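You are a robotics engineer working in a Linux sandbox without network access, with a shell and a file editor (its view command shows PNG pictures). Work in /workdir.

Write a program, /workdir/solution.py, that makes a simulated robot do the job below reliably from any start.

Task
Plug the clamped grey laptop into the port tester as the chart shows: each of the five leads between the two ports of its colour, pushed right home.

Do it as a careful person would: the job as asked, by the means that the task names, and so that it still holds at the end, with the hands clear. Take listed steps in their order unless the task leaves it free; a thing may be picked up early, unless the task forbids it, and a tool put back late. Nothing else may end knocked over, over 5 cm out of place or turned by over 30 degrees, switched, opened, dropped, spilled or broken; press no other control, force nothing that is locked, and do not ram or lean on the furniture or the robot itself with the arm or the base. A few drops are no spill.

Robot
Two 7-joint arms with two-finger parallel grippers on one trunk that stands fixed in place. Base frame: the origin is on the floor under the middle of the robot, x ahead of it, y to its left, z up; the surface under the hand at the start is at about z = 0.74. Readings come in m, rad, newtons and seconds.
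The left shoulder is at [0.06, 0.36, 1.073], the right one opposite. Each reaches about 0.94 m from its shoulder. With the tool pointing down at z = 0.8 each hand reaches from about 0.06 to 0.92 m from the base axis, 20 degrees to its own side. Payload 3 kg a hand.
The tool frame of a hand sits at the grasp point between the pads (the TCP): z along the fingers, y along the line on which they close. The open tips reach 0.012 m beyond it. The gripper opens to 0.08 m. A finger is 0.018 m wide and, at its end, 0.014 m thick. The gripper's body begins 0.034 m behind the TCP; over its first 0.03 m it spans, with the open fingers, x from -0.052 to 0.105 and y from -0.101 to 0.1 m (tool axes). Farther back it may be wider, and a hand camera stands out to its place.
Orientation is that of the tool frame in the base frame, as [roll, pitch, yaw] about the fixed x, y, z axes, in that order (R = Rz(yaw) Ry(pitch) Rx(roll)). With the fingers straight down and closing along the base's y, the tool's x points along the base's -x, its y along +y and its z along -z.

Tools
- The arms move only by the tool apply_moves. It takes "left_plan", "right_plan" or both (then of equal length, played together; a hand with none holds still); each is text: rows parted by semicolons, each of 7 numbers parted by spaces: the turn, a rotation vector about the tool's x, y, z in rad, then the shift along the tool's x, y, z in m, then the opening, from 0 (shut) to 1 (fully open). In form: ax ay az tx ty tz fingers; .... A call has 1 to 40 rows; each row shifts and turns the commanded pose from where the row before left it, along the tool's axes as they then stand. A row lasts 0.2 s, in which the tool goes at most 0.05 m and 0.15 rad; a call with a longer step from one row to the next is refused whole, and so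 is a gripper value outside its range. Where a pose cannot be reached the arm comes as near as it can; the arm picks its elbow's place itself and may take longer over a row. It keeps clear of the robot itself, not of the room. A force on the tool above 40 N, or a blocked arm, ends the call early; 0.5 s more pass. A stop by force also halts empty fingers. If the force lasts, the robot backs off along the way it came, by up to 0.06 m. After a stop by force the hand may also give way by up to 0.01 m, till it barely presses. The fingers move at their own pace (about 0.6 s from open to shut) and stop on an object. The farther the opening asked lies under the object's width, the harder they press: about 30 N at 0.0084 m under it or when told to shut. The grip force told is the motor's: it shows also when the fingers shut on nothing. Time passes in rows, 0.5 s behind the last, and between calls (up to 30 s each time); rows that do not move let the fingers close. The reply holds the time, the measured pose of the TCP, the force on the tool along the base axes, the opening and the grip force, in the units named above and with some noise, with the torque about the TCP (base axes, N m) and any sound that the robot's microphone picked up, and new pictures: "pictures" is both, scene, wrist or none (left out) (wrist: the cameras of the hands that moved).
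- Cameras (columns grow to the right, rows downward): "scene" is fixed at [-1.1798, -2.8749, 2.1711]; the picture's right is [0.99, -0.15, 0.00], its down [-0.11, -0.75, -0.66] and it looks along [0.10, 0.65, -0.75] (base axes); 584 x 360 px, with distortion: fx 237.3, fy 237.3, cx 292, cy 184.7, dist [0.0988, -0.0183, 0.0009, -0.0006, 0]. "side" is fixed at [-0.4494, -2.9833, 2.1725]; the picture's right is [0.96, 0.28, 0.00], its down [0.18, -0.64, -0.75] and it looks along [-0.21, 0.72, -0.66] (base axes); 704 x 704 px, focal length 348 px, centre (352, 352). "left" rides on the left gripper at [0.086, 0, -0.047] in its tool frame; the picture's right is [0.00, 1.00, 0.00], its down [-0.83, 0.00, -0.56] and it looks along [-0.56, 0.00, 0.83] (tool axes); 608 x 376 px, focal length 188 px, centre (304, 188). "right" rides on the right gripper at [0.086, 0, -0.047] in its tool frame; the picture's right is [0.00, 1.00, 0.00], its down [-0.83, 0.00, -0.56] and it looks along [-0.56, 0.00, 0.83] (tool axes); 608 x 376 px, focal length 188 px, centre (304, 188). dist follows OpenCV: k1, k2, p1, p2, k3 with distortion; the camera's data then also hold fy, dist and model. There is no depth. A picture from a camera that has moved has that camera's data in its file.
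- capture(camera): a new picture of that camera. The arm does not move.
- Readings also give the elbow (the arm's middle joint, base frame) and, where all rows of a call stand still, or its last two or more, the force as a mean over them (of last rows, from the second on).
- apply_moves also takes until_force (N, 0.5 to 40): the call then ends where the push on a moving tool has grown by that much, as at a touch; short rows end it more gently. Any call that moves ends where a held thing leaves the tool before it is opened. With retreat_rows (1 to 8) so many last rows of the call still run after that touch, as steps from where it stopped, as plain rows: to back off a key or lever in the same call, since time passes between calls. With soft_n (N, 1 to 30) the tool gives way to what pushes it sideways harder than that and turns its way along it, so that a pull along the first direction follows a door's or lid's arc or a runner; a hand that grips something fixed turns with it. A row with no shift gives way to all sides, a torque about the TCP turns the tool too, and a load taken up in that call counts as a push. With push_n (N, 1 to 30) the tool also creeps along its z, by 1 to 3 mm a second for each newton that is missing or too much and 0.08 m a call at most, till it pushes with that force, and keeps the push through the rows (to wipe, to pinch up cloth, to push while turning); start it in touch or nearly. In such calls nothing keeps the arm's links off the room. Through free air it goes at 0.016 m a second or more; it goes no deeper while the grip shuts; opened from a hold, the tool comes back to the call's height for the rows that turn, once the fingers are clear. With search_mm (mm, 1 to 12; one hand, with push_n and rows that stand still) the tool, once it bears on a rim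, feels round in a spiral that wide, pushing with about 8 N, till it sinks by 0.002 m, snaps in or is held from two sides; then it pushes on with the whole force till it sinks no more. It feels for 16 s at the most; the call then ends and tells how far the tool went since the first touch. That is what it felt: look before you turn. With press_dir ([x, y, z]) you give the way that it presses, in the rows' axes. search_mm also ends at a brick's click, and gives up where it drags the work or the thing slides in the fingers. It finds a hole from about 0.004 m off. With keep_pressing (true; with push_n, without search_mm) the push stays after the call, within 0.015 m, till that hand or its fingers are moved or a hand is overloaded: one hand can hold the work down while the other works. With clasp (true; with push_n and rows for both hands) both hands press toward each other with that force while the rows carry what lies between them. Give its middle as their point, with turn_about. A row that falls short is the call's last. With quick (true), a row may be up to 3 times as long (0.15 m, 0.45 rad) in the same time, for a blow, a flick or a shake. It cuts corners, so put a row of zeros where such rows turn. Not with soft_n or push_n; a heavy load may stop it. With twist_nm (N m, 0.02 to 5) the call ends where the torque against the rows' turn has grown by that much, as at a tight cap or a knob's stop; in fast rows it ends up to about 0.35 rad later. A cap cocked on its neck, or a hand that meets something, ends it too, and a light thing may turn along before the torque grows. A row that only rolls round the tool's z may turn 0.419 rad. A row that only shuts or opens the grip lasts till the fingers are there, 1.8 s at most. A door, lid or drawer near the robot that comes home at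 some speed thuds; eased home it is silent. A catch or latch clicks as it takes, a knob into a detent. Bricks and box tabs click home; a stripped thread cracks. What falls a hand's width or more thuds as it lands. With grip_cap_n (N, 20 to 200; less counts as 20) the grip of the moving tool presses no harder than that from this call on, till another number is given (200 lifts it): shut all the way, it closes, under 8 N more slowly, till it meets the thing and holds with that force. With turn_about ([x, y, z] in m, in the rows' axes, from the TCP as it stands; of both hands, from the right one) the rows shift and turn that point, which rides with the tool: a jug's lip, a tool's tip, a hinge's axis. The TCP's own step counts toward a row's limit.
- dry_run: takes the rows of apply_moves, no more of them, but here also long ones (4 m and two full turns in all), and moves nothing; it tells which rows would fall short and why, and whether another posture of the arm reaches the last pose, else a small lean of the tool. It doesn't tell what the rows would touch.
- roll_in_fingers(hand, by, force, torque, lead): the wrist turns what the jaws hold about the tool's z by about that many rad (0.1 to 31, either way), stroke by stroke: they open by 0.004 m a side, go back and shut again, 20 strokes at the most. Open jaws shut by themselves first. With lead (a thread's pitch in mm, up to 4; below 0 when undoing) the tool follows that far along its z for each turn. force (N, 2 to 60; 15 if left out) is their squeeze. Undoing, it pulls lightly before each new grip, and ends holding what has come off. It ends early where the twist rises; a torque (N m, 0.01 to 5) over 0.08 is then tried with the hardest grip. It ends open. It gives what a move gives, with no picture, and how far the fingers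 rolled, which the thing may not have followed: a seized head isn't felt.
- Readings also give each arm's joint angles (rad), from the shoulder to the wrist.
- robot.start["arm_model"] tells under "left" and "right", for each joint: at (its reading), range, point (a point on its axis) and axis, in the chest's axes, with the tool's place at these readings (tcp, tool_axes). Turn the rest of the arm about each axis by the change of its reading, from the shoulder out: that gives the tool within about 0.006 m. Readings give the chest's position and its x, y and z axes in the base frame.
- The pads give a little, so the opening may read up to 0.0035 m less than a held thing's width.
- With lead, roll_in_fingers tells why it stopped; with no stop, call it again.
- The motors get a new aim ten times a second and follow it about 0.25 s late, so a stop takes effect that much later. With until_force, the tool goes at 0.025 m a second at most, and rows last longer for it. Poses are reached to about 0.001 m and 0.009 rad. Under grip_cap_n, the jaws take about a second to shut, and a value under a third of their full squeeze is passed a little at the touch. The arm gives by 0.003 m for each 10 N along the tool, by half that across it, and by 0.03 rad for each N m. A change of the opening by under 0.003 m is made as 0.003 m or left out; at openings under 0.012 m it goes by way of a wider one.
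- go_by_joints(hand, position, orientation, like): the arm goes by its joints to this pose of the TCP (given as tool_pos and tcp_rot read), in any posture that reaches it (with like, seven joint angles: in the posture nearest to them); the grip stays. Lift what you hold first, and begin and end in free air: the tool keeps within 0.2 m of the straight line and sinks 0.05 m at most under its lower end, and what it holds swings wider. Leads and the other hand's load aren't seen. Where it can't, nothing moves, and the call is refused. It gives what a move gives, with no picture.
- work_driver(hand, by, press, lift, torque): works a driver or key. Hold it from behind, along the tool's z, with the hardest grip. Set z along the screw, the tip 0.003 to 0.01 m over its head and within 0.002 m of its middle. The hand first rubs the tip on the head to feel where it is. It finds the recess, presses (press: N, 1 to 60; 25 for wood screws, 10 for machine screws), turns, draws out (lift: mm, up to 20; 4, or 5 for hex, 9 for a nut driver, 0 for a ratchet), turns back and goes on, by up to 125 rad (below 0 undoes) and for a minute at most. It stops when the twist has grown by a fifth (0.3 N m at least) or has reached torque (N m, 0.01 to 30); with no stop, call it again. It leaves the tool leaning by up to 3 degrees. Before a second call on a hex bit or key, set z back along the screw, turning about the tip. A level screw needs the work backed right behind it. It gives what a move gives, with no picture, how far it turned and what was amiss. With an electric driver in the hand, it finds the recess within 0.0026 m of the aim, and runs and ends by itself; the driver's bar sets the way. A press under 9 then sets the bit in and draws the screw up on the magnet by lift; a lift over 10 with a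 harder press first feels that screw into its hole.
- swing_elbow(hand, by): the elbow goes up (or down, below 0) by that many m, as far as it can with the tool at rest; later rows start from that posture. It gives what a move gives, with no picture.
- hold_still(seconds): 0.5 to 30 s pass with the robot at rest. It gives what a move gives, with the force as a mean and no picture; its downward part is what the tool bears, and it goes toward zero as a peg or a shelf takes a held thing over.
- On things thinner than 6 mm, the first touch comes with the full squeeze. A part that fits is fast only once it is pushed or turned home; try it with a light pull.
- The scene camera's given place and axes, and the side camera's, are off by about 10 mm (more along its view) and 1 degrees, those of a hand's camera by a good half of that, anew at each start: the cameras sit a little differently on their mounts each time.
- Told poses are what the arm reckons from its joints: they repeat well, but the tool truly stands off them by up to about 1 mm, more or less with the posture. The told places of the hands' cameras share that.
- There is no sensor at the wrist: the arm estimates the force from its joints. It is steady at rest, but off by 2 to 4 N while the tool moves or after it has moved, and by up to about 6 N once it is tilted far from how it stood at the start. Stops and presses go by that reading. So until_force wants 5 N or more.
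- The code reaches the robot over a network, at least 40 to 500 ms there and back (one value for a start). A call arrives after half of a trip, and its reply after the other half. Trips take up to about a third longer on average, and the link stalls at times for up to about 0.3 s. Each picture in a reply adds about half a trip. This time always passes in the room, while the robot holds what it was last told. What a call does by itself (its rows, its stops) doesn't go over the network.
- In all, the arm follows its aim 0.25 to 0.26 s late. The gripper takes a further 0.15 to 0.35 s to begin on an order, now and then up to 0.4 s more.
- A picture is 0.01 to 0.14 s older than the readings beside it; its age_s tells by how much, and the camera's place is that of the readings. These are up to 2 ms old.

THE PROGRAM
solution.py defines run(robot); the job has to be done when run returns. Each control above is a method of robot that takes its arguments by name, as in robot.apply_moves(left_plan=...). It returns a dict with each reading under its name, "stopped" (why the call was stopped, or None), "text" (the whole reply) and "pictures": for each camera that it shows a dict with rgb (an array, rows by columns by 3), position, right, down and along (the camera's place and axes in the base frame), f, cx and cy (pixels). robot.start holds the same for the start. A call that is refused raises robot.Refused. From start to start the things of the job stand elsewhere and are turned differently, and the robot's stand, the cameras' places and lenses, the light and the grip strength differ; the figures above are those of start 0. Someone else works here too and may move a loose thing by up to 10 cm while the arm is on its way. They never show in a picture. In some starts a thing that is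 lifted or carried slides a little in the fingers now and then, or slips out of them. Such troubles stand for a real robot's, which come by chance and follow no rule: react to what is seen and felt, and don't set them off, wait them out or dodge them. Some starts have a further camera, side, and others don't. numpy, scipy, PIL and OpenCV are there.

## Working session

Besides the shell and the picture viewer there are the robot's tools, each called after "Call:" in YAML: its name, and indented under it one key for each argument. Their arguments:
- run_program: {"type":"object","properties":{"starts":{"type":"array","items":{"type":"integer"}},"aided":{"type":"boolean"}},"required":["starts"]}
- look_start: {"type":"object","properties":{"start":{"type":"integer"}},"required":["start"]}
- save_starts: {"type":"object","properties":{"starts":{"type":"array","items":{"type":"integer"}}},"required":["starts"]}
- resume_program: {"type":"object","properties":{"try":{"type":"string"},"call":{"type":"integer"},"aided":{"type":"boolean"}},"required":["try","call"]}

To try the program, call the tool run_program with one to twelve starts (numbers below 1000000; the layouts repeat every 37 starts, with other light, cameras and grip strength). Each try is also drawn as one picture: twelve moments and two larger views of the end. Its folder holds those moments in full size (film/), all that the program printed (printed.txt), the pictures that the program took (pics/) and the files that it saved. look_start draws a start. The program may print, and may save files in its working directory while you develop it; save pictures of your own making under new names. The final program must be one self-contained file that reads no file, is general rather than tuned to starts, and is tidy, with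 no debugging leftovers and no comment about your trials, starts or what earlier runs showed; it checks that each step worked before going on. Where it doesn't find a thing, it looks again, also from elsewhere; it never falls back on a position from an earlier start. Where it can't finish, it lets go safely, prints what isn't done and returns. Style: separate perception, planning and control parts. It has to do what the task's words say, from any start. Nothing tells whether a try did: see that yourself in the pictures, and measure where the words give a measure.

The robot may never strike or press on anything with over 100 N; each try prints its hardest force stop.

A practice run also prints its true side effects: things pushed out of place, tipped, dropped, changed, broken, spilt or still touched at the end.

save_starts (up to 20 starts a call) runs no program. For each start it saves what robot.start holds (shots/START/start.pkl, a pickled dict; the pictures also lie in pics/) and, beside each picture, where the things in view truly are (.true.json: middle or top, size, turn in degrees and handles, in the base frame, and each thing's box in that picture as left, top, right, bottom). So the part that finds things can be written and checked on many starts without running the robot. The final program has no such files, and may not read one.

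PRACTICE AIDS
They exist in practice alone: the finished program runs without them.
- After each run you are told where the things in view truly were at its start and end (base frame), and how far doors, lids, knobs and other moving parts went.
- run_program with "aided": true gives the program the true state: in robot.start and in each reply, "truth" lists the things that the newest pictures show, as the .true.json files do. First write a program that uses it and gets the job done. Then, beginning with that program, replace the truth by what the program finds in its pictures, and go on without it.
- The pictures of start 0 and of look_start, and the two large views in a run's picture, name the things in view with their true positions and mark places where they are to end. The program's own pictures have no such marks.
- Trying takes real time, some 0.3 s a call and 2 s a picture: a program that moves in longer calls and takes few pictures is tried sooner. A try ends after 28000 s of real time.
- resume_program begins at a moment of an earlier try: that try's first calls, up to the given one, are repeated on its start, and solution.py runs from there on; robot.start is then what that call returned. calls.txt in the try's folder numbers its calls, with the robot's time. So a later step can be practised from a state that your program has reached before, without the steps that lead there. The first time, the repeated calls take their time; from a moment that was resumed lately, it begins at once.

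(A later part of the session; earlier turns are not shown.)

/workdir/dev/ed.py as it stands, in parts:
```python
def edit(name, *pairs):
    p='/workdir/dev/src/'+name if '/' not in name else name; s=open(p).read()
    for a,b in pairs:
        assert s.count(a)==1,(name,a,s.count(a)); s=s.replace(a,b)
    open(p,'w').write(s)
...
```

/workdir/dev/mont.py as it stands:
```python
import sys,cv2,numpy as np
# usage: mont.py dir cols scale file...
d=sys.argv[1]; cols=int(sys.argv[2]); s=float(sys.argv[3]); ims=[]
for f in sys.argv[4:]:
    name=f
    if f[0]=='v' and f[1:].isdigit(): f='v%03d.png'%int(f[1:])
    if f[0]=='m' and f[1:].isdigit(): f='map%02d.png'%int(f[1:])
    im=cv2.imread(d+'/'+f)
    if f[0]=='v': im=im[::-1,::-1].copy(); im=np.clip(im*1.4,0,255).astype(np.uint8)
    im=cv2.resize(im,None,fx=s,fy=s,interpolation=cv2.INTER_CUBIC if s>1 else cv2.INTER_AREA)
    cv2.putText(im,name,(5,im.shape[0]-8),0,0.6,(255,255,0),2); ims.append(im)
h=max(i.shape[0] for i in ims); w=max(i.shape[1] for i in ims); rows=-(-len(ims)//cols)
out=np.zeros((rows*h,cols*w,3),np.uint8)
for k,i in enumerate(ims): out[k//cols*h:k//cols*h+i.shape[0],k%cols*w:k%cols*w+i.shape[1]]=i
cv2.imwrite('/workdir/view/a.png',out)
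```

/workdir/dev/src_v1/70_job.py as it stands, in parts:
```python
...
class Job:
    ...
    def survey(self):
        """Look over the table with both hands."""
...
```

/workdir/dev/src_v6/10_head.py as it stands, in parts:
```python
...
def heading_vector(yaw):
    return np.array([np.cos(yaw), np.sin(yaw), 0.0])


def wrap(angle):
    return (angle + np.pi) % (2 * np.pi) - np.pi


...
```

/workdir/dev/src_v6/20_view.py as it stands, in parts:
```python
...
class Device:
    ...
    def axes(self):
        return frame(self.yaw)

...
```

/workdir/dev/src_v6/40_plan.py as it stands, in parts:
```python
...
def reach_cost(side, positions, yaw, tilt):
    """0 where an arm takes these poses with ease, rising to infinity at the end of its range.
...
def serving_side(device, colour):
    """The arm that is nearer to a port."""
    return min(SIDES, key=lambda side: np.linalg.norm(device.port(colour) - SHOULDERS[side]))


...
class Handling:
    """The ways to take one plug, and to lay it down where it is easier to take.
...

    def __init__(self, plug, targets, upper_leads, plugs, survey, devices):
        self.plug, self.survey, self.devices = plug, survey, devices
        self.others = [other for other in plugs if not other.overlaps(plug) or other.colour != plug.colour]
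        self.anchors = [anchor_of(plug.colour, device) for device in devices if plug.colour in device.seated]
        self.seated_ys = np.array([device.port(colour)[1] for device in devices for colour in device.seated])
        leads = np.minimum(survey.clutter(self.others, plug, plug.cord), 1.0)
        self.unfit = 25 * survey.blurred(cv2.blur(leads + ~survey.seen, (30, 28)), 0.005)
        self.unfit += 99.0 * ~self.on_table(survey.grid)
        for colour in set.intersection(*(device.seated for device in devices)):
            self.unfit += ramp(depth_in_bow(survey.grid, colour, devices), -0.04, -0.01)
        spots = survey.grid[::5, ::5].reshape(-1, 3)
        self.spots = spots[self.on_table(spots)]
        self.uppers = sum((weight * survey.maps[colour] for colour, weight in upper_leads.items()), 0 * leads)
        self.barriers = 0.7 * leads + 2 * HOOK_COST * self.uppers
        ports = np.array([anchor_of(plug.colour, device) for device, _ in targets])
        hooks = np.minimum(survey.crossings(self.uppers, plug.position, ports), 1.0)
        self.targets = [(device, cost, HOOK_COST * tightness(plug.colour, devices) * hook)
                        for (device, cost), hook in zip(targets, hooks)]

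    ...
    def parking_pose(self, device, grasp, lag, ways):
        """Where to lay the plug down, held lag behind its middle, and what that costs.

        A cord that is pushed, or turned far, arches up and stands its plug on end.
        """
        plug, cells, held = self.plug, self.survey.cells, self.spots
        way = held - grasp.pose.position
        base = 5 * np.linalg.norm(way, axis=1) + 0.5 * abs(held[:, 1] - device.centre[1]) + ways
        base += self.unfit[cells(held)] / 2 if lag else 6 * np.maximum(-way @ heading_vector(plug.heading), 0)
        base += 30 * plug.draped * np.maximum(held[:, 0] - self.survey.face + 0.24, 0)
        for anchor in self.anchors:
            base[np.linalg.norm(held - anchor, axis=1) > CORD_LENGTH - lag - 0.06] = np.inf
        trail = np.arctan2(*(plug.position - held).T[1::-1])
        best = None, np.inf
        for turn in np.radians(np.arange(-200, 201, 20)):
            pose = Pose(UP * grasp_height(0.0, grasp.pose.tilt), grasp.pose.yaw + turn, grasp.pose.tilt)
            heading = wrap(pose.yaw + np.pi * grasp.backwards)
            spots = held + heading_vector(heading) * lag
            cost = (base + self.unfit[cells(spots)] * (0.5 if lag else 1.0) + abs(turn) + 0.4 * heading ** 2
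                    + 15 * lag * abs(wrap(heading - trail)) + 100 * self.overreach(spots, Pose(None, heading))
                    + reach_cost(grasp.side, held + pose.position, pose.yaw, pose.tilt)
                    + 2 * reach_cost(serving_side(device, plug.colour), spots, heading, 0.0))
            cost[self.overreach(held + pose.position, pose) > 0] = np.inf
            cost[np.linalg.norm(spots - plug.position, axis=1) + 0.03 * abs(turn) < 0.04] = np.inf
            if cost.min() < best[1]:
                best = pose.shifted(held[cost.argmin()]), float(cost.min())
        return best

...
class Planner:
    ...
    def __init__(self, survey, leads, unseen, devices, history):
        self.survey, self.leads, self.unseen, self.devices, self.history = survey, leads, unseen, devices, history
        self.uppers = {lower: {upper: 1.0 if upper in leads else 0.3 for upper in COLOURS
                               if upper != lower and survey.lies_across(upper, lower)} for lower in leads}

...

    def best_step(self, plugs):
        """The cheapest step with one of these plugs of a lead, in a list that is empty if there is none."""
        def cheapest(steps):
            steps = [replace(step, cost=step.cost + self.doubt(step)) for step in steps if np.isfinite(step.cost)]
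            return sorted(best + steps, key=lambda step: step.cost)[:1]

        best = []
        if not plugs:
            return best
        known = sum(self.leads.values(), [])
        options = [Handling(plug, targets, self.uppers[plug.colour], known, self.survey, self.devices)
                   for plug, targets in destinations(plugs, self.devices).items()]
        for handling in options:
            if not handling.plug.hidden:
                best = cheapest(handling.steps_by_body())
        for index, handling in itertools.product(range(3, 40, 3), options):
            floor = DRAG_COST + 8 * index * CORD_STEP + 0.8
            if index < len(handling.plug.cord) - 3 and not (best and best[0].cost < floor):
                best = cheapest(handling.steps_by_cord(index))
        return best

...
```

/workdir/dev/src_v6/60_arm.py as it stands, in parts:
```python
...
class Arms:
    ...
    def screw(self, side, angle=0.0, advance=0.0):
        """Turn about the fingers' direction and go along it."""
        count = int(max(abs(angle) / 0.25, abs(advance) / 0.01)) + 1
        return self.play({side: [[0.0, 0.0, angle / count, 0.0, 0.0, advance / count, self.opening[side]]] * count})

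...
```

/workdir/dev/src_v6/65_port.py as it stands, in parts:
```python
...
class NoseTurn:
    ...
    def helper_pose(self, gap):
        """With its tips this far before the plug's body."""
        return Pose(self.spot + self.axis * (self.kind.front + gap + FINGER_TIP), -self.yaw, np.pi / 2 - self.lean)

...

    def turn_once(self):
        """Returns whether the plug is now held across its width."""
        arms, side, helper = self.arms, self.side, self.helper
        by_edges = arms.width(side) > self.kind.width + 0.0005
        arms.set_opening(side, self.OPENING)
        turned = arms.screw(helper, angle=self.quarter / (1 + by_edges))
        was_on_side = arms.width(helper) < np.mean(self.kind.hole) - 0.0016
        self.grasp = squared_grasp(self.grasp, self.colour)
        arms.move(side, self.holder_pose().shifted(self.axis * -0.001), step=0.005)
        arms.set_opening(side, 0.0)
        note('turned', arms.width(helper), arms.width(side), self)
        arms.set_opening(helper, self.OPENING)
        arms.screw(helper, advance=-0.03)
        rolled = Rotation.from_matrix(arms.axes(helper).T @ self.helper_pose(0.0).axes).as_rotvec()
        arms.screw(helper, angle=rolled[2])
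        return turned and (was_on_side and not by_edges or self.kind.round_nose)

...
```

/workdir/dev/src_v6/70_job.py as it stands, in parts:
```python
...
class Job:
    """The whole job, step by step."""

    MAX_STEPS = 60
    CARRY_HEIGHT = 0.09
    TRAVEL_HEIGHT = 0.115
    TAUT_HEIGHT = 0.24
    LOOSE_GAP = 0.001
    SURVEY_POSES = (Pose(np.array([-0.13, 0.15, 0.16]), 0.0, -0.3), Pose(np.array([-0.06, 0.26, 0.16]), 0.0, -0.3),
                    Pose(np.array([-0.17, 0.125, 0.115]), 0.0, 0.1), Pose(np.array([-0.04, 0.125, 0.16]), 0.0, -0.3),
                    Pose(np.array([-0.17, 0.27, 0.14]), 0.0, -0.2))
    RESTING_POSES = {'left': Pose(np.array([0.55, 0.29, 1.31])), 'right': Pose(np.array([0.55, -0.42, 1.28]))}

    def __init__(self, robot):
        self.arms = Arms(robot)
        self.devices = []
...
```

View /workdir/view/a.png

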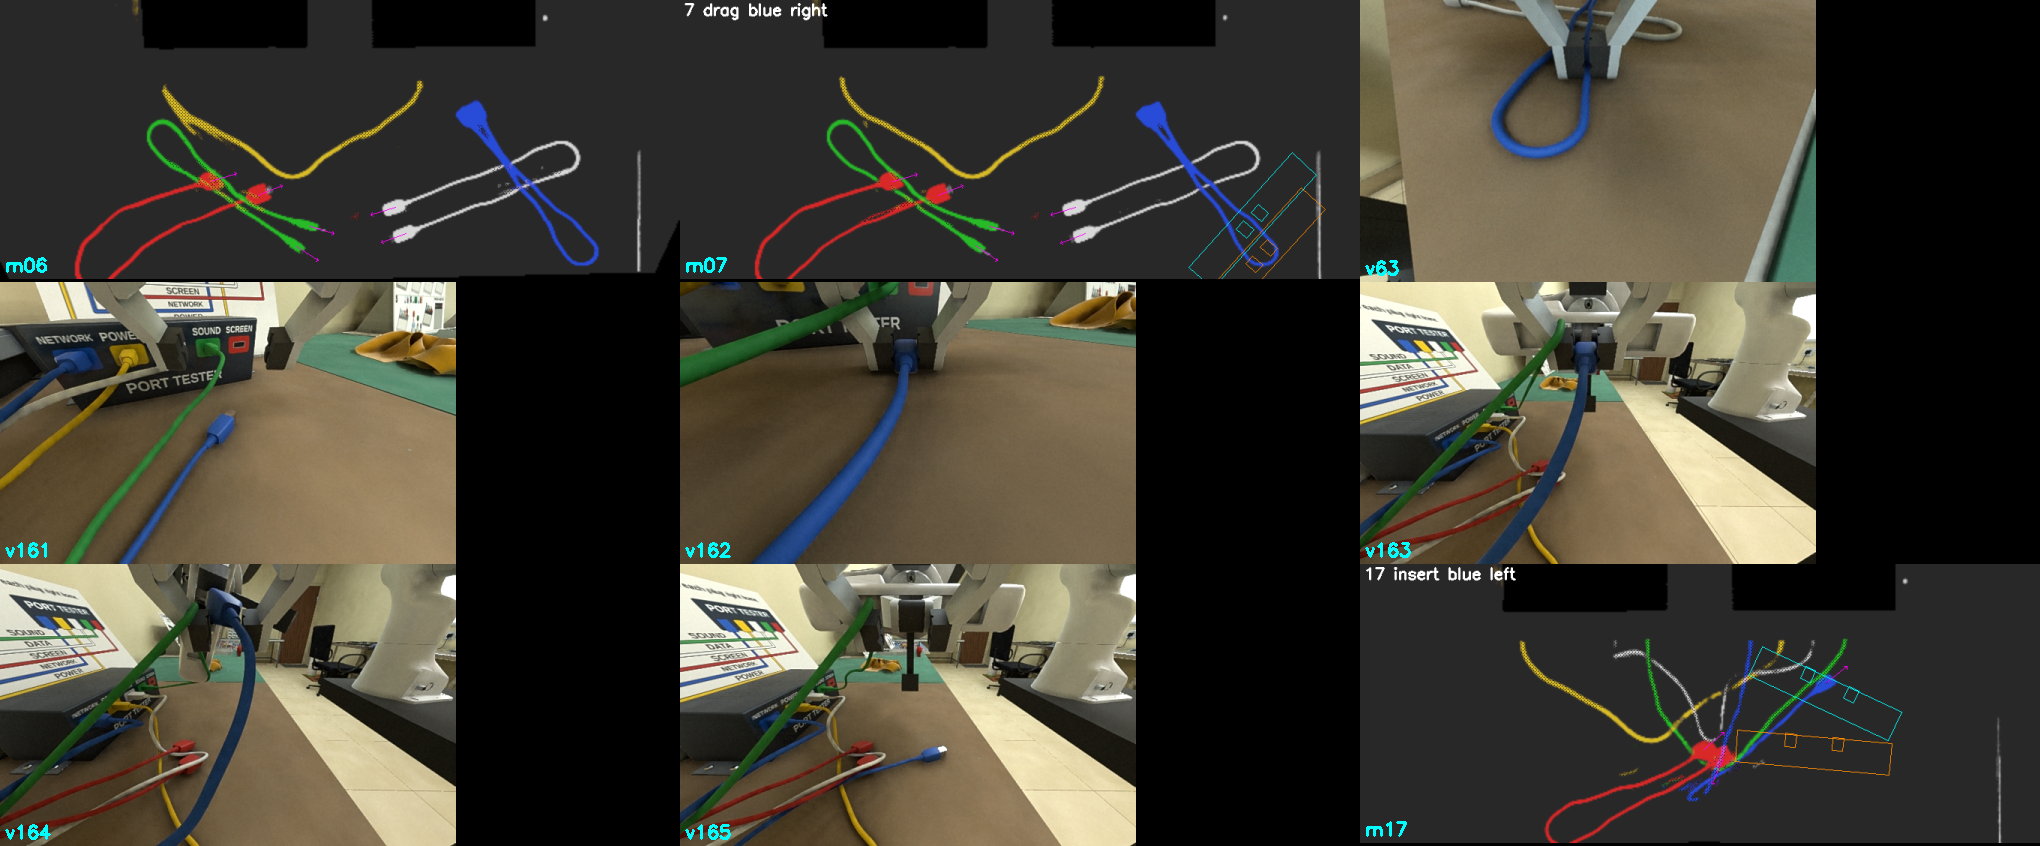

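```bash
cd /workdir; grep -h "gaps" runs/03[234]_*/log.txt | python3 -c "
import sys,re,numpy as np,collections
D=collections.defaultdict(list)
for k,l in enumerate(sys.stdin):
    u=float(l.split()[3])
    for c,g,t in re.findall(r' ([ybrwg]) (-?[\d.]+) \(([^)]*)\)',l):
        D[c].append((round(float(g)-u,1),t))
for c,v in D.items():
    g=np.array([a for a,_ in v]); print(c,len(g),'pct',np.percentile(g,[0,10,50,90]).round(1),'top',sorted(v)[-9:])
"; grep -n -B3 -A8 "pop" runs/032_*/log.txt | grep -v "close up\|down" | cut -c1-200 | head -60
```

```text
y 72 pct [-0.7 -0.3  0.   0.2] top [(0.1, '0.1'), (0.2, '-0.6'), (0.2, '0.0'), (0.3, '-0.9'), (0.3, '-1.2'), (0.4, '-1.8'), (0.4, '0.0'), (0.5, '-0.1'), (0.9, '-2.4')]
b 66 pct [-1.9 -1.1 -0.4  0. ] top [(0.0, '-0.8'), (0.0, '-0.9'), (0.0, '-1.4'), (0.0, '-1.5'), (0.0, '-1.8'), (0.1, '-0.5'), (0.2, '-0.9'), (0.4, '0.7'), (0.6, '-1.8')]
r 71 pct [-0.6 -0.1  0.1  0.6] top [(0.5, '2.0'), (0.6, '-0.1'), (0.6, '-0.9'), (0.6, '0.2'), (1.1, '-0.6'), (1.2, '0.9'), (1.5, '0.4'), (1.8, '0.4'), (2.8, '1.4')]
w 70 pct [-0.9 -0.6  0.4  0.9] top [(0.9, '-0.6'), (0.9, '0.1'), (0.9, '0.1'), (1.0, '-0.6'), (1.0, '-2.7'), (1.2, '-1.7'), (1.6, '-0.6'), (1.8, '-0.6'), (5.3, '2.8')]
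g 72 pct [-1.  -0.2  0.   0.3] top [(0.3, '-0.5'), (0.3, '-0.8'), (0.3, '-1.1'), (0.3, '-1.6'), (0.3, '-1.8'), (0.3, '0.4'), (0.3, '0.6'), (0.6, '-0.3'), (1.2, '1.4')]
runs/032_start13/log.txt-121- 789.4 grip 0.003 [-0 -0 0.7] pitch 0 {v153 hand 55 6 p0 ext0}
runs/032_start13/log.txt-122- 792.5 SNAG stop 6 (left changed by as much [8.3 0.7 -2.9] 0.003
runs/032_start13/log.txt:123: 795.0 HEARD pop
runs/032_start13/log.txt-124- 798.5 laid 0.003 None
runs/032_start13/log.txt:125: 809.3 done False {'pop': 1} elbow 0.333
runs/032_start13/log.txt-126- 813.4 gaps usual -1.1 y -1.1 (0.2) r -1.3 (-0.4) g -1.2 (-0.9)
runs/032_start13/log.txt-127- 813.4 gaps usual -2.1 y -2.2 (0.1) r -1.8 (0.6) g -2.2 (0.4)
runs/032_start13/log.txt-128- 824.0 tried blue None
runs/032_start13/log.txt-129- 838.7 restored right [0.3 0.3 0 2.1 0.1 1 0.3] True None
runs/032_start13/log.txt-130- 843.8 STEP 19 pic 162 b0.95 b0.92 w0.92 w0.92 
runs/032_start13/log.txt-131-     insert blue L left at [-0.074 -0.053] head 16 pitch 0 z 14 yaw -2 tilt 0.3 open 0.033 cost 0.48 1.59
```

```bash
cd /workdir; python3 dev/brief.py runs/034_start32 runs/034_start13 runs/034_start35 | cut -c1-180; sed -n 88,100p runs/034_start25/log.txt | cut -c1-200
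```

```text
== runs/034_start32
 1 v18 n10 inse blu~ L r [-.009 -.004] h122 y86 t15 c2.9 q0.97 g14.4(p-1) sear! OK
 3 v32 n9 inse yel T r [-.1 .046] h-46 y-37 t0 c10.2 q0.94 g11.2(p-6) sear! OK
 4 v42 n8 drag blu T l [.068 .005] h0 y-12 t0 c4.8 g2.7(p3) <SNAG 16 [4.4 -2.9 1.3]> laid2.7 FAIL
 5 v49 n8 inse yel L l [-.053 .061] h-52 y-16 t.3 c1.3 q0.96 g11.1 sear! OK
 6 v59 n7 drag blu T l [-.007 .047] h44 y0 t0 c4.5 g2.9(p9) OK
 7 v66 n7 inse blu T r [-.051 .033] h-6 y-6 t0 c0.2 q0.98 g15.1(p8) sear(p12 @-10,-1,-2) TURN sear! OK
 8 v80 n6 drag red L r [-.159 -.02] h-119 y57 t0 c5.1 g3.2 OK
 9 v87 n6 inse whi L r [-.202 -.109] h100 y100 t0 c4.1 q0.96 g16.3 sear! OK
11 v101 n5 inse whi T r [-.151 -.096] h-21 y-21 t0 c0.0 q0.94 g16.3 sear! OK
12 v111 n4 park gre T l [-.278 .14] h-107 y-107 t0 c4.0 q0.98 g9.2 OK
13 v119 n4 drag red L l [-.172 .07] h-22 y-72 t0 c3.8 g2.9 OK
14 v126 n4 inse gre T r [-.277 .122] h-73 y-46 t0 c5.0 q0.89 g9.2 sear! OK
16 v140 n3 inse gre L l [-.165 .095] h-94 y-103 t0 c4.9 q0.94 H5 g8.8(p-4) sear(p-4 @-4,0,3) regr(p-1 @-4,0,2) firm! <caught [-0.5 0.4 1.8] [-0.8 7 7]> <shed left 1> OK
18 v157 n2 drag red T r [-.217 .112] h-82 y88 t0 c7.5 g2.9(p-1) OK
20 v168 n2 inse red L l [-.261 .195] h-116 y-116 t0 c5.2 q0.93 g20.2 sear! OK
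22 v182 n1 park red T r [-.183 .014] h-79 y79 t0 c16.9 q0.76 H11 H10 H7 FAIL
24 v193 n1 drag red T r [-.186 .015] h-101 y65 t0 c14.4 H4 g0.0 FAIL
26 v204 n1 drag red T r [-.187 .014] h-105 y56 t.3 c10.0 g2.5 <SNAG 9 [3.7 -5 -0.8]> laid2.5 FAIL
28 v215 n1 park red T l [-.192 .016] h-112 y-95 t0 c7.2 q0.94 H5 g20.7(p2) OK
29 v223 n1 park red T l [-.235 .019] h-90 y-90 t0 c2.9 q0.95 g20.2 OK
30 v231 n1 park red T l [-.267 .016] h-101 y-101 t0 c2.8 q0.94 g20.2 OK
32 v243 n1 park red T r [-.266 .027] h-99 y68 t0 c3.6 q0.98 g20.3 OK
34 v255 n1 drag red T l [-.269 .037] h-99 y-102 t0 c8.1 g3.0 OK
36 v266 n1 park red T l [-.265 .096] h-95 y-99 t0 c3.7 q0.95 g20.2 OK
38 v278 n1 drag red T l [-.266 .084] h-93 y-98 t0 c4.4 g2.7 OK
39 v285 n1 park red T l [-.266 .148] h-95 y-95 t0 c3.3 q0.94 g20.2 OK
41 v297 n1 park red T l [-.258 .146] h-77 y-73 t0 c7.0 q0.97 g20.2 OK
42 v305 n1 inse red T r [-.259 .104] h-68 y-51 t0 c4.1 q0.98 g20.4 sear! OK <gaps usual -2.2 y -2.1 (-1.2) b -2.6 (-1.2) r -2.3 (-1.2) w -2.1 (-2.1) g -2.2 (-2.1)> <gaps usual -2.1
== runs/034_start13
 1 v18 n10 park blu~ L l [-.028 -.006] h117 y-72 t0 c3.1 q0.96 g14.4(p1) OK
 2 v26 n10 inse yel T r [-.05 .063] h-63 y-18 t.3 c1.8 q0.96 g11.1 sear! OK
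 3 v36 n9 drag yel L l [-.013 .075] h6 y10 t.3 c2.9 g3.0 OK
 4 v43 n9 inse yel L l [-.06 .121] h21 y21 t15 c0.1 q0.94 g11.1(p-1) sear! OK
 5 v53 n8 inse gre L l [-.113 .037] h-67 y-58 t0 c0.1 q0.96 g9.2 sear! OK
 7 v67 n7 inse gre T r [-.148 .023] h-65 y-56 t0 c8.4 q0.86 g9.2(p-1) <SNAG 12 [3.1 4.8 -1.7]> c9.2(p-1) laid9.2 FAIL
 8 v76 n7 drag gre T r [-.167 -.03] h-56 y151 t0 c4.1 g2.6 OK
 9 v83 n7 inse gre T r [-.246 .043] h-50 y-59 t0 c0.6 q0.97 g9.2 sear! OK
10 v93 n6 inse red T r [-.206 .077] h-74 y-56 t0 c1.1 q0.98 g20.4 sear! OK
11 v103 n5 drag red L l [-.153 .087] h19 y23 t0 c3.0 g3.0 OK
12 v110 n5 inse red L l [-.234 .023] h22 y22 t0 c0.3 q0.98 g20.4 sear! OK
13 v120 n4 inse blu L l [-.195 -.023] h61 y52 t15 c5.4 q0.93 g15.2(p6) sear(p71 @2,-3,9) FAIL
14 v130 n4 drag blu L l [-.008 .161] h15 y33 t0 c5.3 g3.3(p11) <SNAG 5 [3.7 3.4 2.7]> laid3.3 FAIL
16 v141 n4 drag blu L r [-.009 .151] h29 y63 t0 c5.9 g3.0(p9) OK
17 v148 n4 drag blu L l [-.103 .07] h27 y33 t0 c4.2 g2.6(p3) OK
18 v155 n4 inse blu L l [-.188 .016] h30 y39 t15 c3.5 q0.98 g13.3(p10) TURN sear! OK
19 v167 n3 inse blu T r [-.021 -.032] h-28 y-64 t15 c2.0 q0.88 g13.3(p-4) TURN sear! OK
20 v182 n2 inse whi L r [-.216 -.163] h120 y120 t15 c0.4 q0.94 g16.3 sear! OK
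21 v192 n1 drag whi T l [-.167 -.121] h12 y6 t0 c4.4 g2.6(p1) OK
22 v199 n1 inse whi T r [-.212 -.13] h-2 y-2 t0 c0.0 q0.89 g15.9 sear! OK <gaps usual -1.5 y -1.4 (0.1) b -1.5 (-0.6) r -1.7 (-0.4) w -1.9 (-1.2) g -1.3 (-0.9)> <gaps usual -1.8 y 
== runs/034_start35
 1 v18 n10 inse yel~ L l [-.084 .002] h-128 y-101 t0 c1.0 q0.93 g11.2 sear! OK
 2 v28 n9 inse yel T r [-.124 .02] h-67 y-67 t0 c0.0 q0.91 g11.2 sear! OK
 3 v38 n8 park blu L r [-.102 -.145] h83 y83 t0 c2.2 q0.99 g14.3 OK
 4 v46 n8 inse blu L l [-.149 -.12] h59 y59 t0 c0.3 q0.97 g14.3 sear! OK
 6 v60 n7 drag blu T l [-.059 -.146] h-57 y-52 t0 c5.9 g2.5 OK
 8 v71 n6 inse blu T r [-.165 .045] h-75 y-66 t0 c4.8 q0.96 H6 H7 H3 g19.8(p-2) FAIL
10 v83 n6 drag blu T l [-.16 .044] h-63 y-67 t0 c5.1 g0.0(p-1) FAIL
12 v94 n6 park blu T l [-.16 .044] h-62 y-62 t0 c6.2 q0.96 H7 H7 H4 g19.8(p-1) FAIL
14 v106 n6 inse blu T r [-.159 .045] h-60 y-60 t0 c5.5 q0.95 H7 H7 H3 g20.1(p-1) FAIL
16 v118 n6 drag blu T r [-.158 .045] h-60 y112 t0 c6.4 g3.1(p-2) OK
18 v129 n6 inse blu T r [-.172 .085] h-76 y-67 t0 c3.3 q0.98 H3 g14.9(p-10) sear(p-7 @-6,-1,3) TURN sear! OK
20 v150 n5 drag red L r [-.301 .214] h149 y94 t0 c5.6 g2.8 OK
21 v157 n6 inse red L l [-.196 -.03] h-40 y-40 t0 c2.6 q0.81 g20.1 sear! OK
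22 v167 n5 inse red T r [-.233 -.027] h-62 y-71 t0 c1.7 q0.97 g20.1 sear! OK
23 v177 n4 drag gre T l [-.209 .02] h-91 y-92 t0 c4.7 g2.5 OK
24 v184 n4 inse gre L l [-.191 .015] h-92 y-110 t0 c1.4 q0.89 g9.0 sear(p0 @-3,-1,1) regr(p0 @-3,-1,1) firm(p2 @-3,-1,0) behi! OK
25 v197 n3 park gre T l [-.254 .208] h-109 y-109 t0 c1.7 q0.96 g9.0 OK
26 v205 n3 inse gre T r [-.247 .188] h-82 y-55 t0 c0.5 q0.94 g9.3 sear! OK
27 v215 n2 inse whi T r [-.232 -.142] h64 y64 t0 c0.3 q0.97 g16.1 sear! OK
28 v225 n1 inse whi L l [-.266 -.126] h63 y56 t0 c0.0 q0.93 g16.1 sear! OK <gaps usual -2 y -2.0 (-0.2) b -2.5 (0.1) r -2.0 (0.4) w -2.0 (-0.4) g -2.0 (-0.1)> <gaps usual -3.1 y -3
 663.2 down [-0.4 0.3 0.7] None 0
 664.6 grip 0.0092 [-0.4 0.3 0.7] pitch 0 {v117 hand 5 -8 p0 ext0}
 683.3 carried 0.0092 None {v118 hand 4 -8 p1 port -42.5 0.3 2.3 ext1}
 690.6 search [0.6 0.7 -1.5] SNAP {v119 hand 3 -8 p0 port 0.5 0.3 -0.7 ext0}
 700.5 done True {} elbow 0.3599
 709.0 STEP 13 pic 126 b0.73 b0.70 
     insert blue T right at [-0.326 -0.343] head -45 pitch 16 z 16 yaw -45 tilt 0.15 open 0.026 cost 0.15 0.86
 721.4 hover not reached None
 729.3 done False {} elbow 0.3632
 737.9 restored right [0.4 0.2 0 2.3 0.1 1 0.3] True None
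 742.1 STEP 14 pic 132 b0.73 b0.67 
     insert blue L left at [-0.145 -0.21] head 32 pitch 0 z 12 yaw 50 tilt 0 open 0.033 cost 1.08 2.77
 752.0 close up 0.7405 [-2.4 2 0]
```

```bash
cd /workdir; python3 dev/mont.py runs/034_start32 3 0.72 m20 m22 m28 m29 m30 m32 m34 m36 m38 m39 m41 m42; cp view/a.png view/b.png; python3 dev/mont.py runs/034_start25 3 0.75 m13 v121 v123 m14 v132 m15; grep -A1 "STEP" runs/034_start25/log.txt | sed -n 1,60p | cut -c1-150 | tail -24
```

```text
     insert red T right at [-0.199 0.15] head -59 pitch 0 z 12 yaw -55 tilt 0 open 0.033 cost 0.01 0.49
--
 422.2 STEP 8 pic 82 b0.95 b0.91 r0.86 g0.96 g0.95 
     insert red L left at [-0.154 0.046] head 28 pitch 0 z 12 yaw 50 tilt 0 open 0.041 cost 4.23 8.29
 434.3 STEP 9 pic 86 b0.95 b0.92 r0.85 g0.95 g0.95 
     insert red L left at [-0.155 0.046] head 28 pitch 0 z 12 yaw 28 tilt 0 open 0.032 cost 3.62 7.71
--
 514.7 STEP 10 pic 97 b0.96 b0.80 g0.96 g0.96 
     drag blue T right at [-0.086 -0.161] head 109 pitch 0 z 14 yaw 93 tilt 0.3 open 0.019 cost 0.38 5.01
--
 576.0 STEP 11 pic 104 b0.73 b0.70 g0.96 g0.95 
     insert green L left at [-0.256 0.027] head -84 pitch 0 z 12 yaw -75 tilt 0 open 0.019 cost 0.35 0.35
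--
 649.1 STEP 12 pic 116 b0.73 b0.70 g0.95 
     insert green T right at [-0.286 0.023] head -81 pitch 0 z 12 yaw -54 tilt 0 open 0.031 cost 0.4 0.4
--
 709.0 STEP 13 pic 126 b0.73 b0.70 
     insert blue T right at [-0.326 -0.343] head -45 pitch 16 z 16 yaw -45 tilt 0.15 open 0.026 cost 0.15 0.86
--
 742.1 STEP 14 pic 132 b0.73 b0.67 
     insert blue L left at [-0.145 -0.21] head 32 pitch 0 z 12 yaw 50 tilt 0 open 0.033 cost 1.08 2.77
--
 808.2 STEP 15 pic 142 b0.97 
     insert blue T right at [-0.147 -0.232] head -79 pitch 0 z 12 yaw -79 tilt 0 open 0.074 cost 0.54 0.79
```

View /workdir/view/b.png

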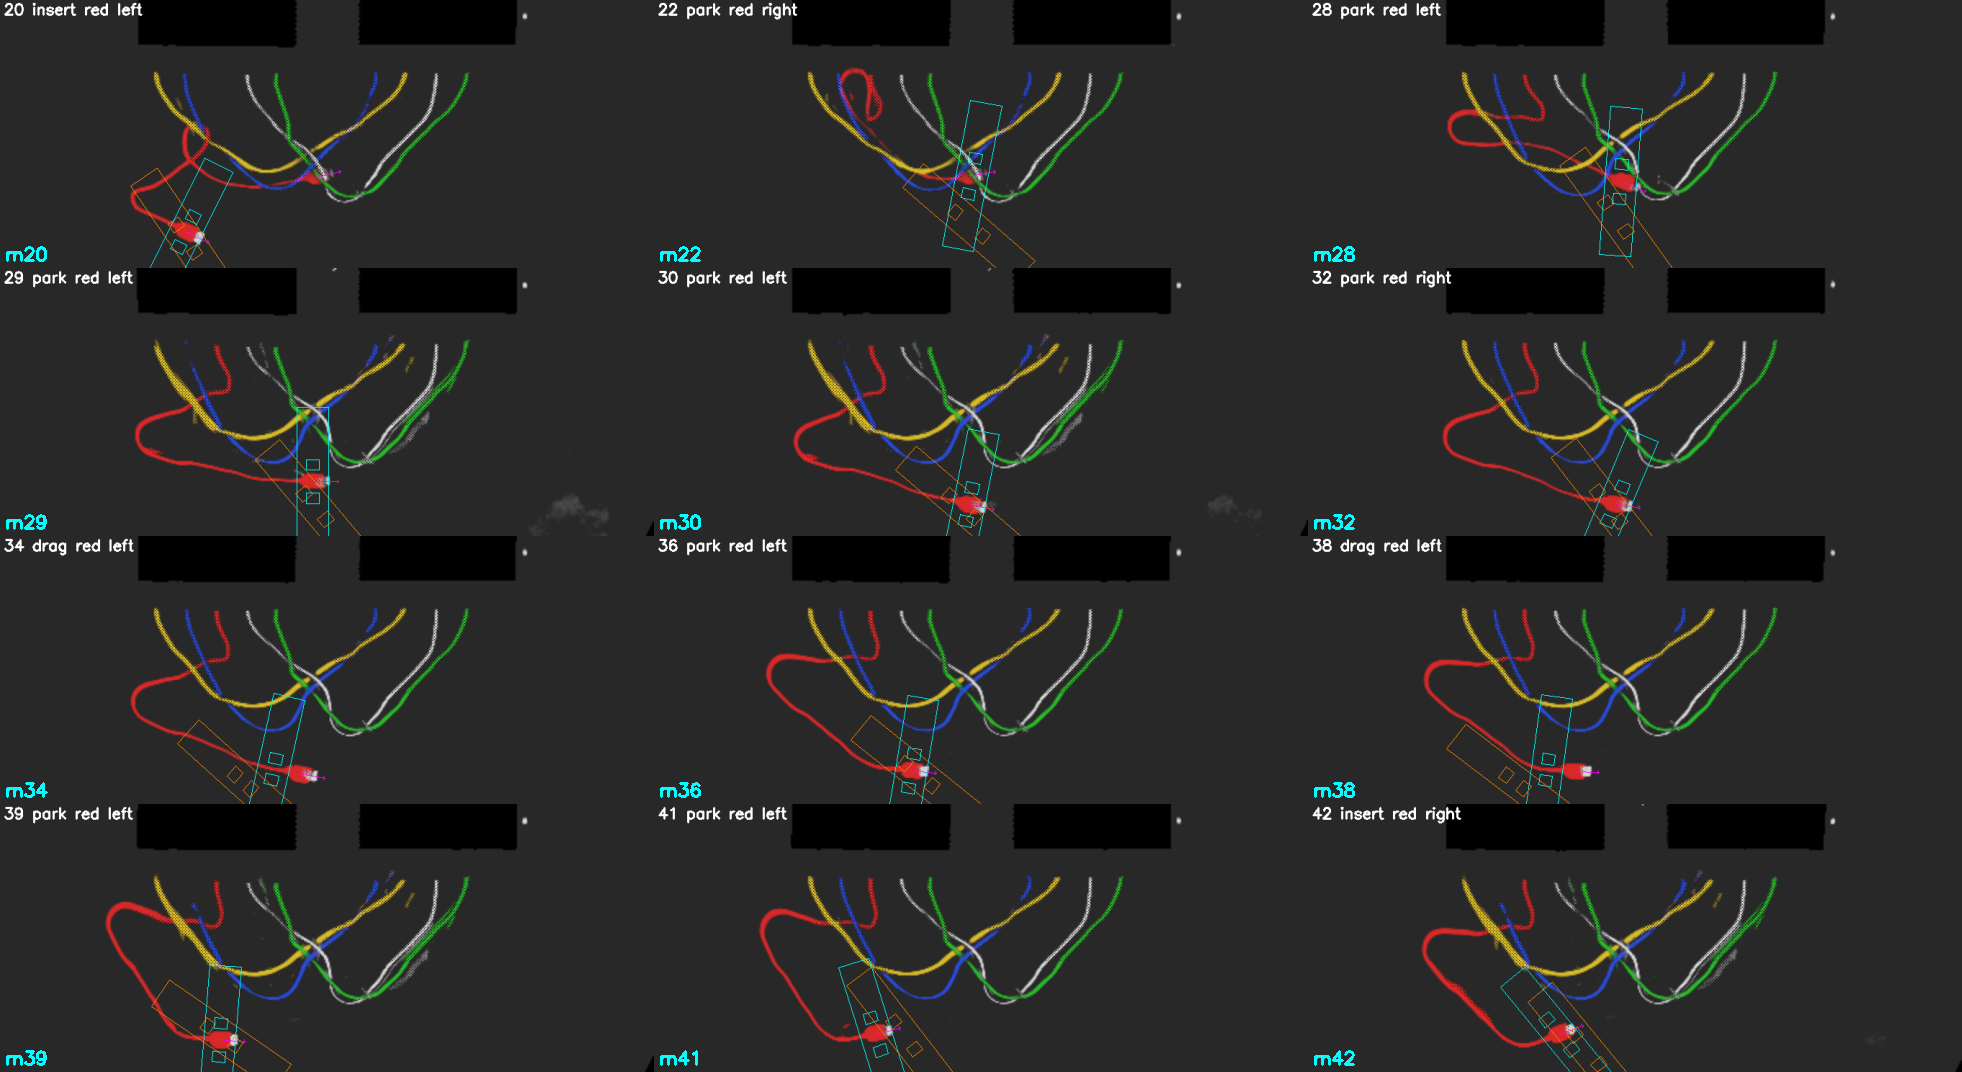

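View /workdir/view/a.png

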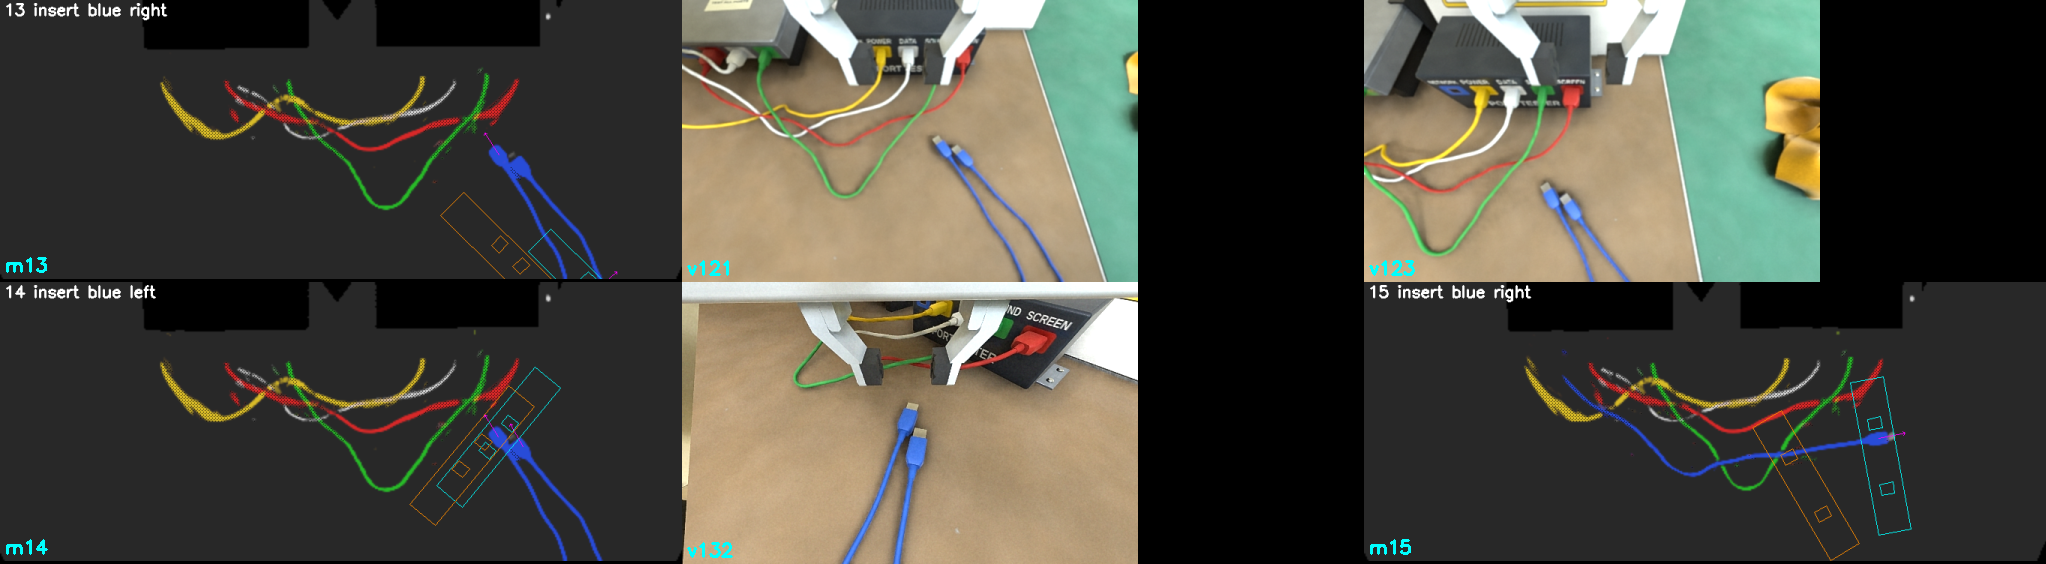

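```bash
cd /workdir; cat > /tmp/e.py <<'EOF'
exec(open('/workdir/dev/ed.py').read())
edit('70_job.py',("LOOSE_GAP = 0.001","LOOSE_GAP = 0.002"))
edit('40_plan.py',
("""    def __init__(self, plug, targets, upper_leads, plugs, survey, devices):
        self.plug, self.survey, self.devices = plug, survey, devices
""","""    def __init__(self, plug, targets, upper_leads, plugs, survey, spring_back):
        devices = survey.devices
        self.plug, self.survey, self.devices, self.spring_back = plug, survey, devices, spring_back
"""),
("""            spots = held + heading_vector(heading) * lag
""","""            spots = held + heading_vector(heading) * lag
            kept = wrap(heading - turn * self.spring_back * (not lag))
"""),
("+ abs(turn) + 0.4 * heading ** 2","+ abs(turn) + 0.4 * kept ** 2"),
("2 * reach_cost(serving_side(device, plug.colour), spots, heading, 0.0))","2 * reach_cost(serving_side(device, plug.colour), spots, kept, 0.0))"),
("""        options = [Handling(plug, targets, self.uppers[plug.colour], known, self.survey, self.devices)
""","""        options = [Handling(plug, targets, self.uppers[plug.colour], known, self.survey, self.spring_back(plug))
"""),
("""    def best_step(self, plugs):""","""    def spring_back(self, plug):
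        \"\"\"The share of a turn that a plug is expected to undo when let go: more if it has just been parked.\"\"\"
        parked = sum(earlier.action == 'park' and not failed and earlier.plug.colour == plug.colour
                     for earlier, failed in self.history[-4:])
        return min(0.3 * parked, 0.55)

    def best_step(self, plugs):"""))
edit('65_port.py',
("""        turned = arms.screw(helper, angle=self.quarter / (1 + by_edges))
""","""        turned = arms.screw(helper, angle=self.quarter / (1 + by_edges))
        if not turned:
            self.unroll_helper()
"""),
("""        rolled = Rotation.from_matrix(arms.axes(helper).T @ self.helper_pose(0.0).axes).as_rotvec()
        arms.screw(helper, angle=rolled[2])
""","""        self.unroll_helper()
"""),
("""    def turn_once(self):""","""    def unroll_helper(self):
        rolled = Rotation.from_matrix(self.arms.axes(self.helper).T @ self.helper_pose(0.0).axes).as_rotvec()
        self.arms.screw(self.helper, angle=rolled[2])

    def turn_once(self):"""))
EOF
python3 /tmp/e.py; dev/build.sh dev/debug.py; awk 'length>120{print FILENAME": "FNR": "$0}' dev/src/*.py | grep -v "note("; cat dev/base.py | head -30
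```

```text
dev/src/10_head.py: 95:     (cos_yaw, cos_pitch, cos_roll), (sin_yaw, sin_pitch, sin_roll) = np.cos([yaw, pitch, roll]), np.sin([yaw, pitch, roll])
dev/src/20_view.py: 150:             boxes.append(((kind.rear - kind.front - SLEEVE_LENGTH - overhang, middle - kind.width / 2, -kind.height / 2),
dev/src/30_table.py: 29:         underside = np.array([(kind.rear, kind.height / 2), (kind.front, kind.height / 2), (kind.tip, kind.hole[1] / 2)])
dev/src/40_plan.py: 280:                 yield Step('park', plug, device, grasp, parking, choice + hook + grasp.cost + 1.2 + PARKING_SHARE * cost)
dev/src/70_job.py: 62:         top = Pose(np.array([x, y if y * OUTWARD[side] > 0 else 0.0, max(z, self.middle[2] + self.TAUT_HEIGHT)]), here.yaw)
dev/src/70_job.py: 196:         to_plug = np.r_[grasp.to_plug[:2], plug.position[2] + (upright - plug.shape.height) / 2 - arms.position(side)[2]]
dev/src/70_job.py: 244:         square = kind.lies_flat(grasp.width) and abs(pitch) < 0.1 and -grasp.to_plug[2] < 0.0128 * np.cos(grasp.pose.tilt)
exec(open('/workdir/dev/lib.py').read())
import re,os
def load(d):
    r=pickle.load(open(d+'/rec.pkl','rb')); cams={}
    for s,(m,t) in r['cameras'].items(): c=Camera(); c.mount=m; c.table_rgb=t; cams[s]=c
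    def view(i):
        v=r['views'][i]; pic=dict(v['pic']); pic['rgb']=cv2.imread(d+'/'+v['file'])[...,::-1]
        return View(pic,cams[v['side']],[v['pos']+c@v['axes'].T for c in finger_corners(v['width'])])
    def devs(i): return [Device(c,y,k,set(s)) for (c,y,k),s in zip(r['devices'],r['views'][i]['seated'])]
    return r,view,devs
def samples(pattern, stages=('grip','carried')):
    out=[]
    for d in sorted(glob.glob(pattern)):
        if not os.path.exists(d+'/rec.pkl'): continue
        colour=None; act=None
        for line in open(d+'/log.txt'):
            m=re.match(r'\s+(insert|park|drag) (\w+) ',line)
            if m: act,colour=m.groups()
            m=re.match(r'\s*[\d.]+ (\w+) .*\{v(\d+) hand (\S+) (\S+) p(\S+)',line)
            if m and m[1] in stages and act!='drag' and abs(float(m[3]))<20:
                out.append((d,int(m[2]),colour,m[1],float(m[3]),float(m[4]),float(m[5])))
    return out
```

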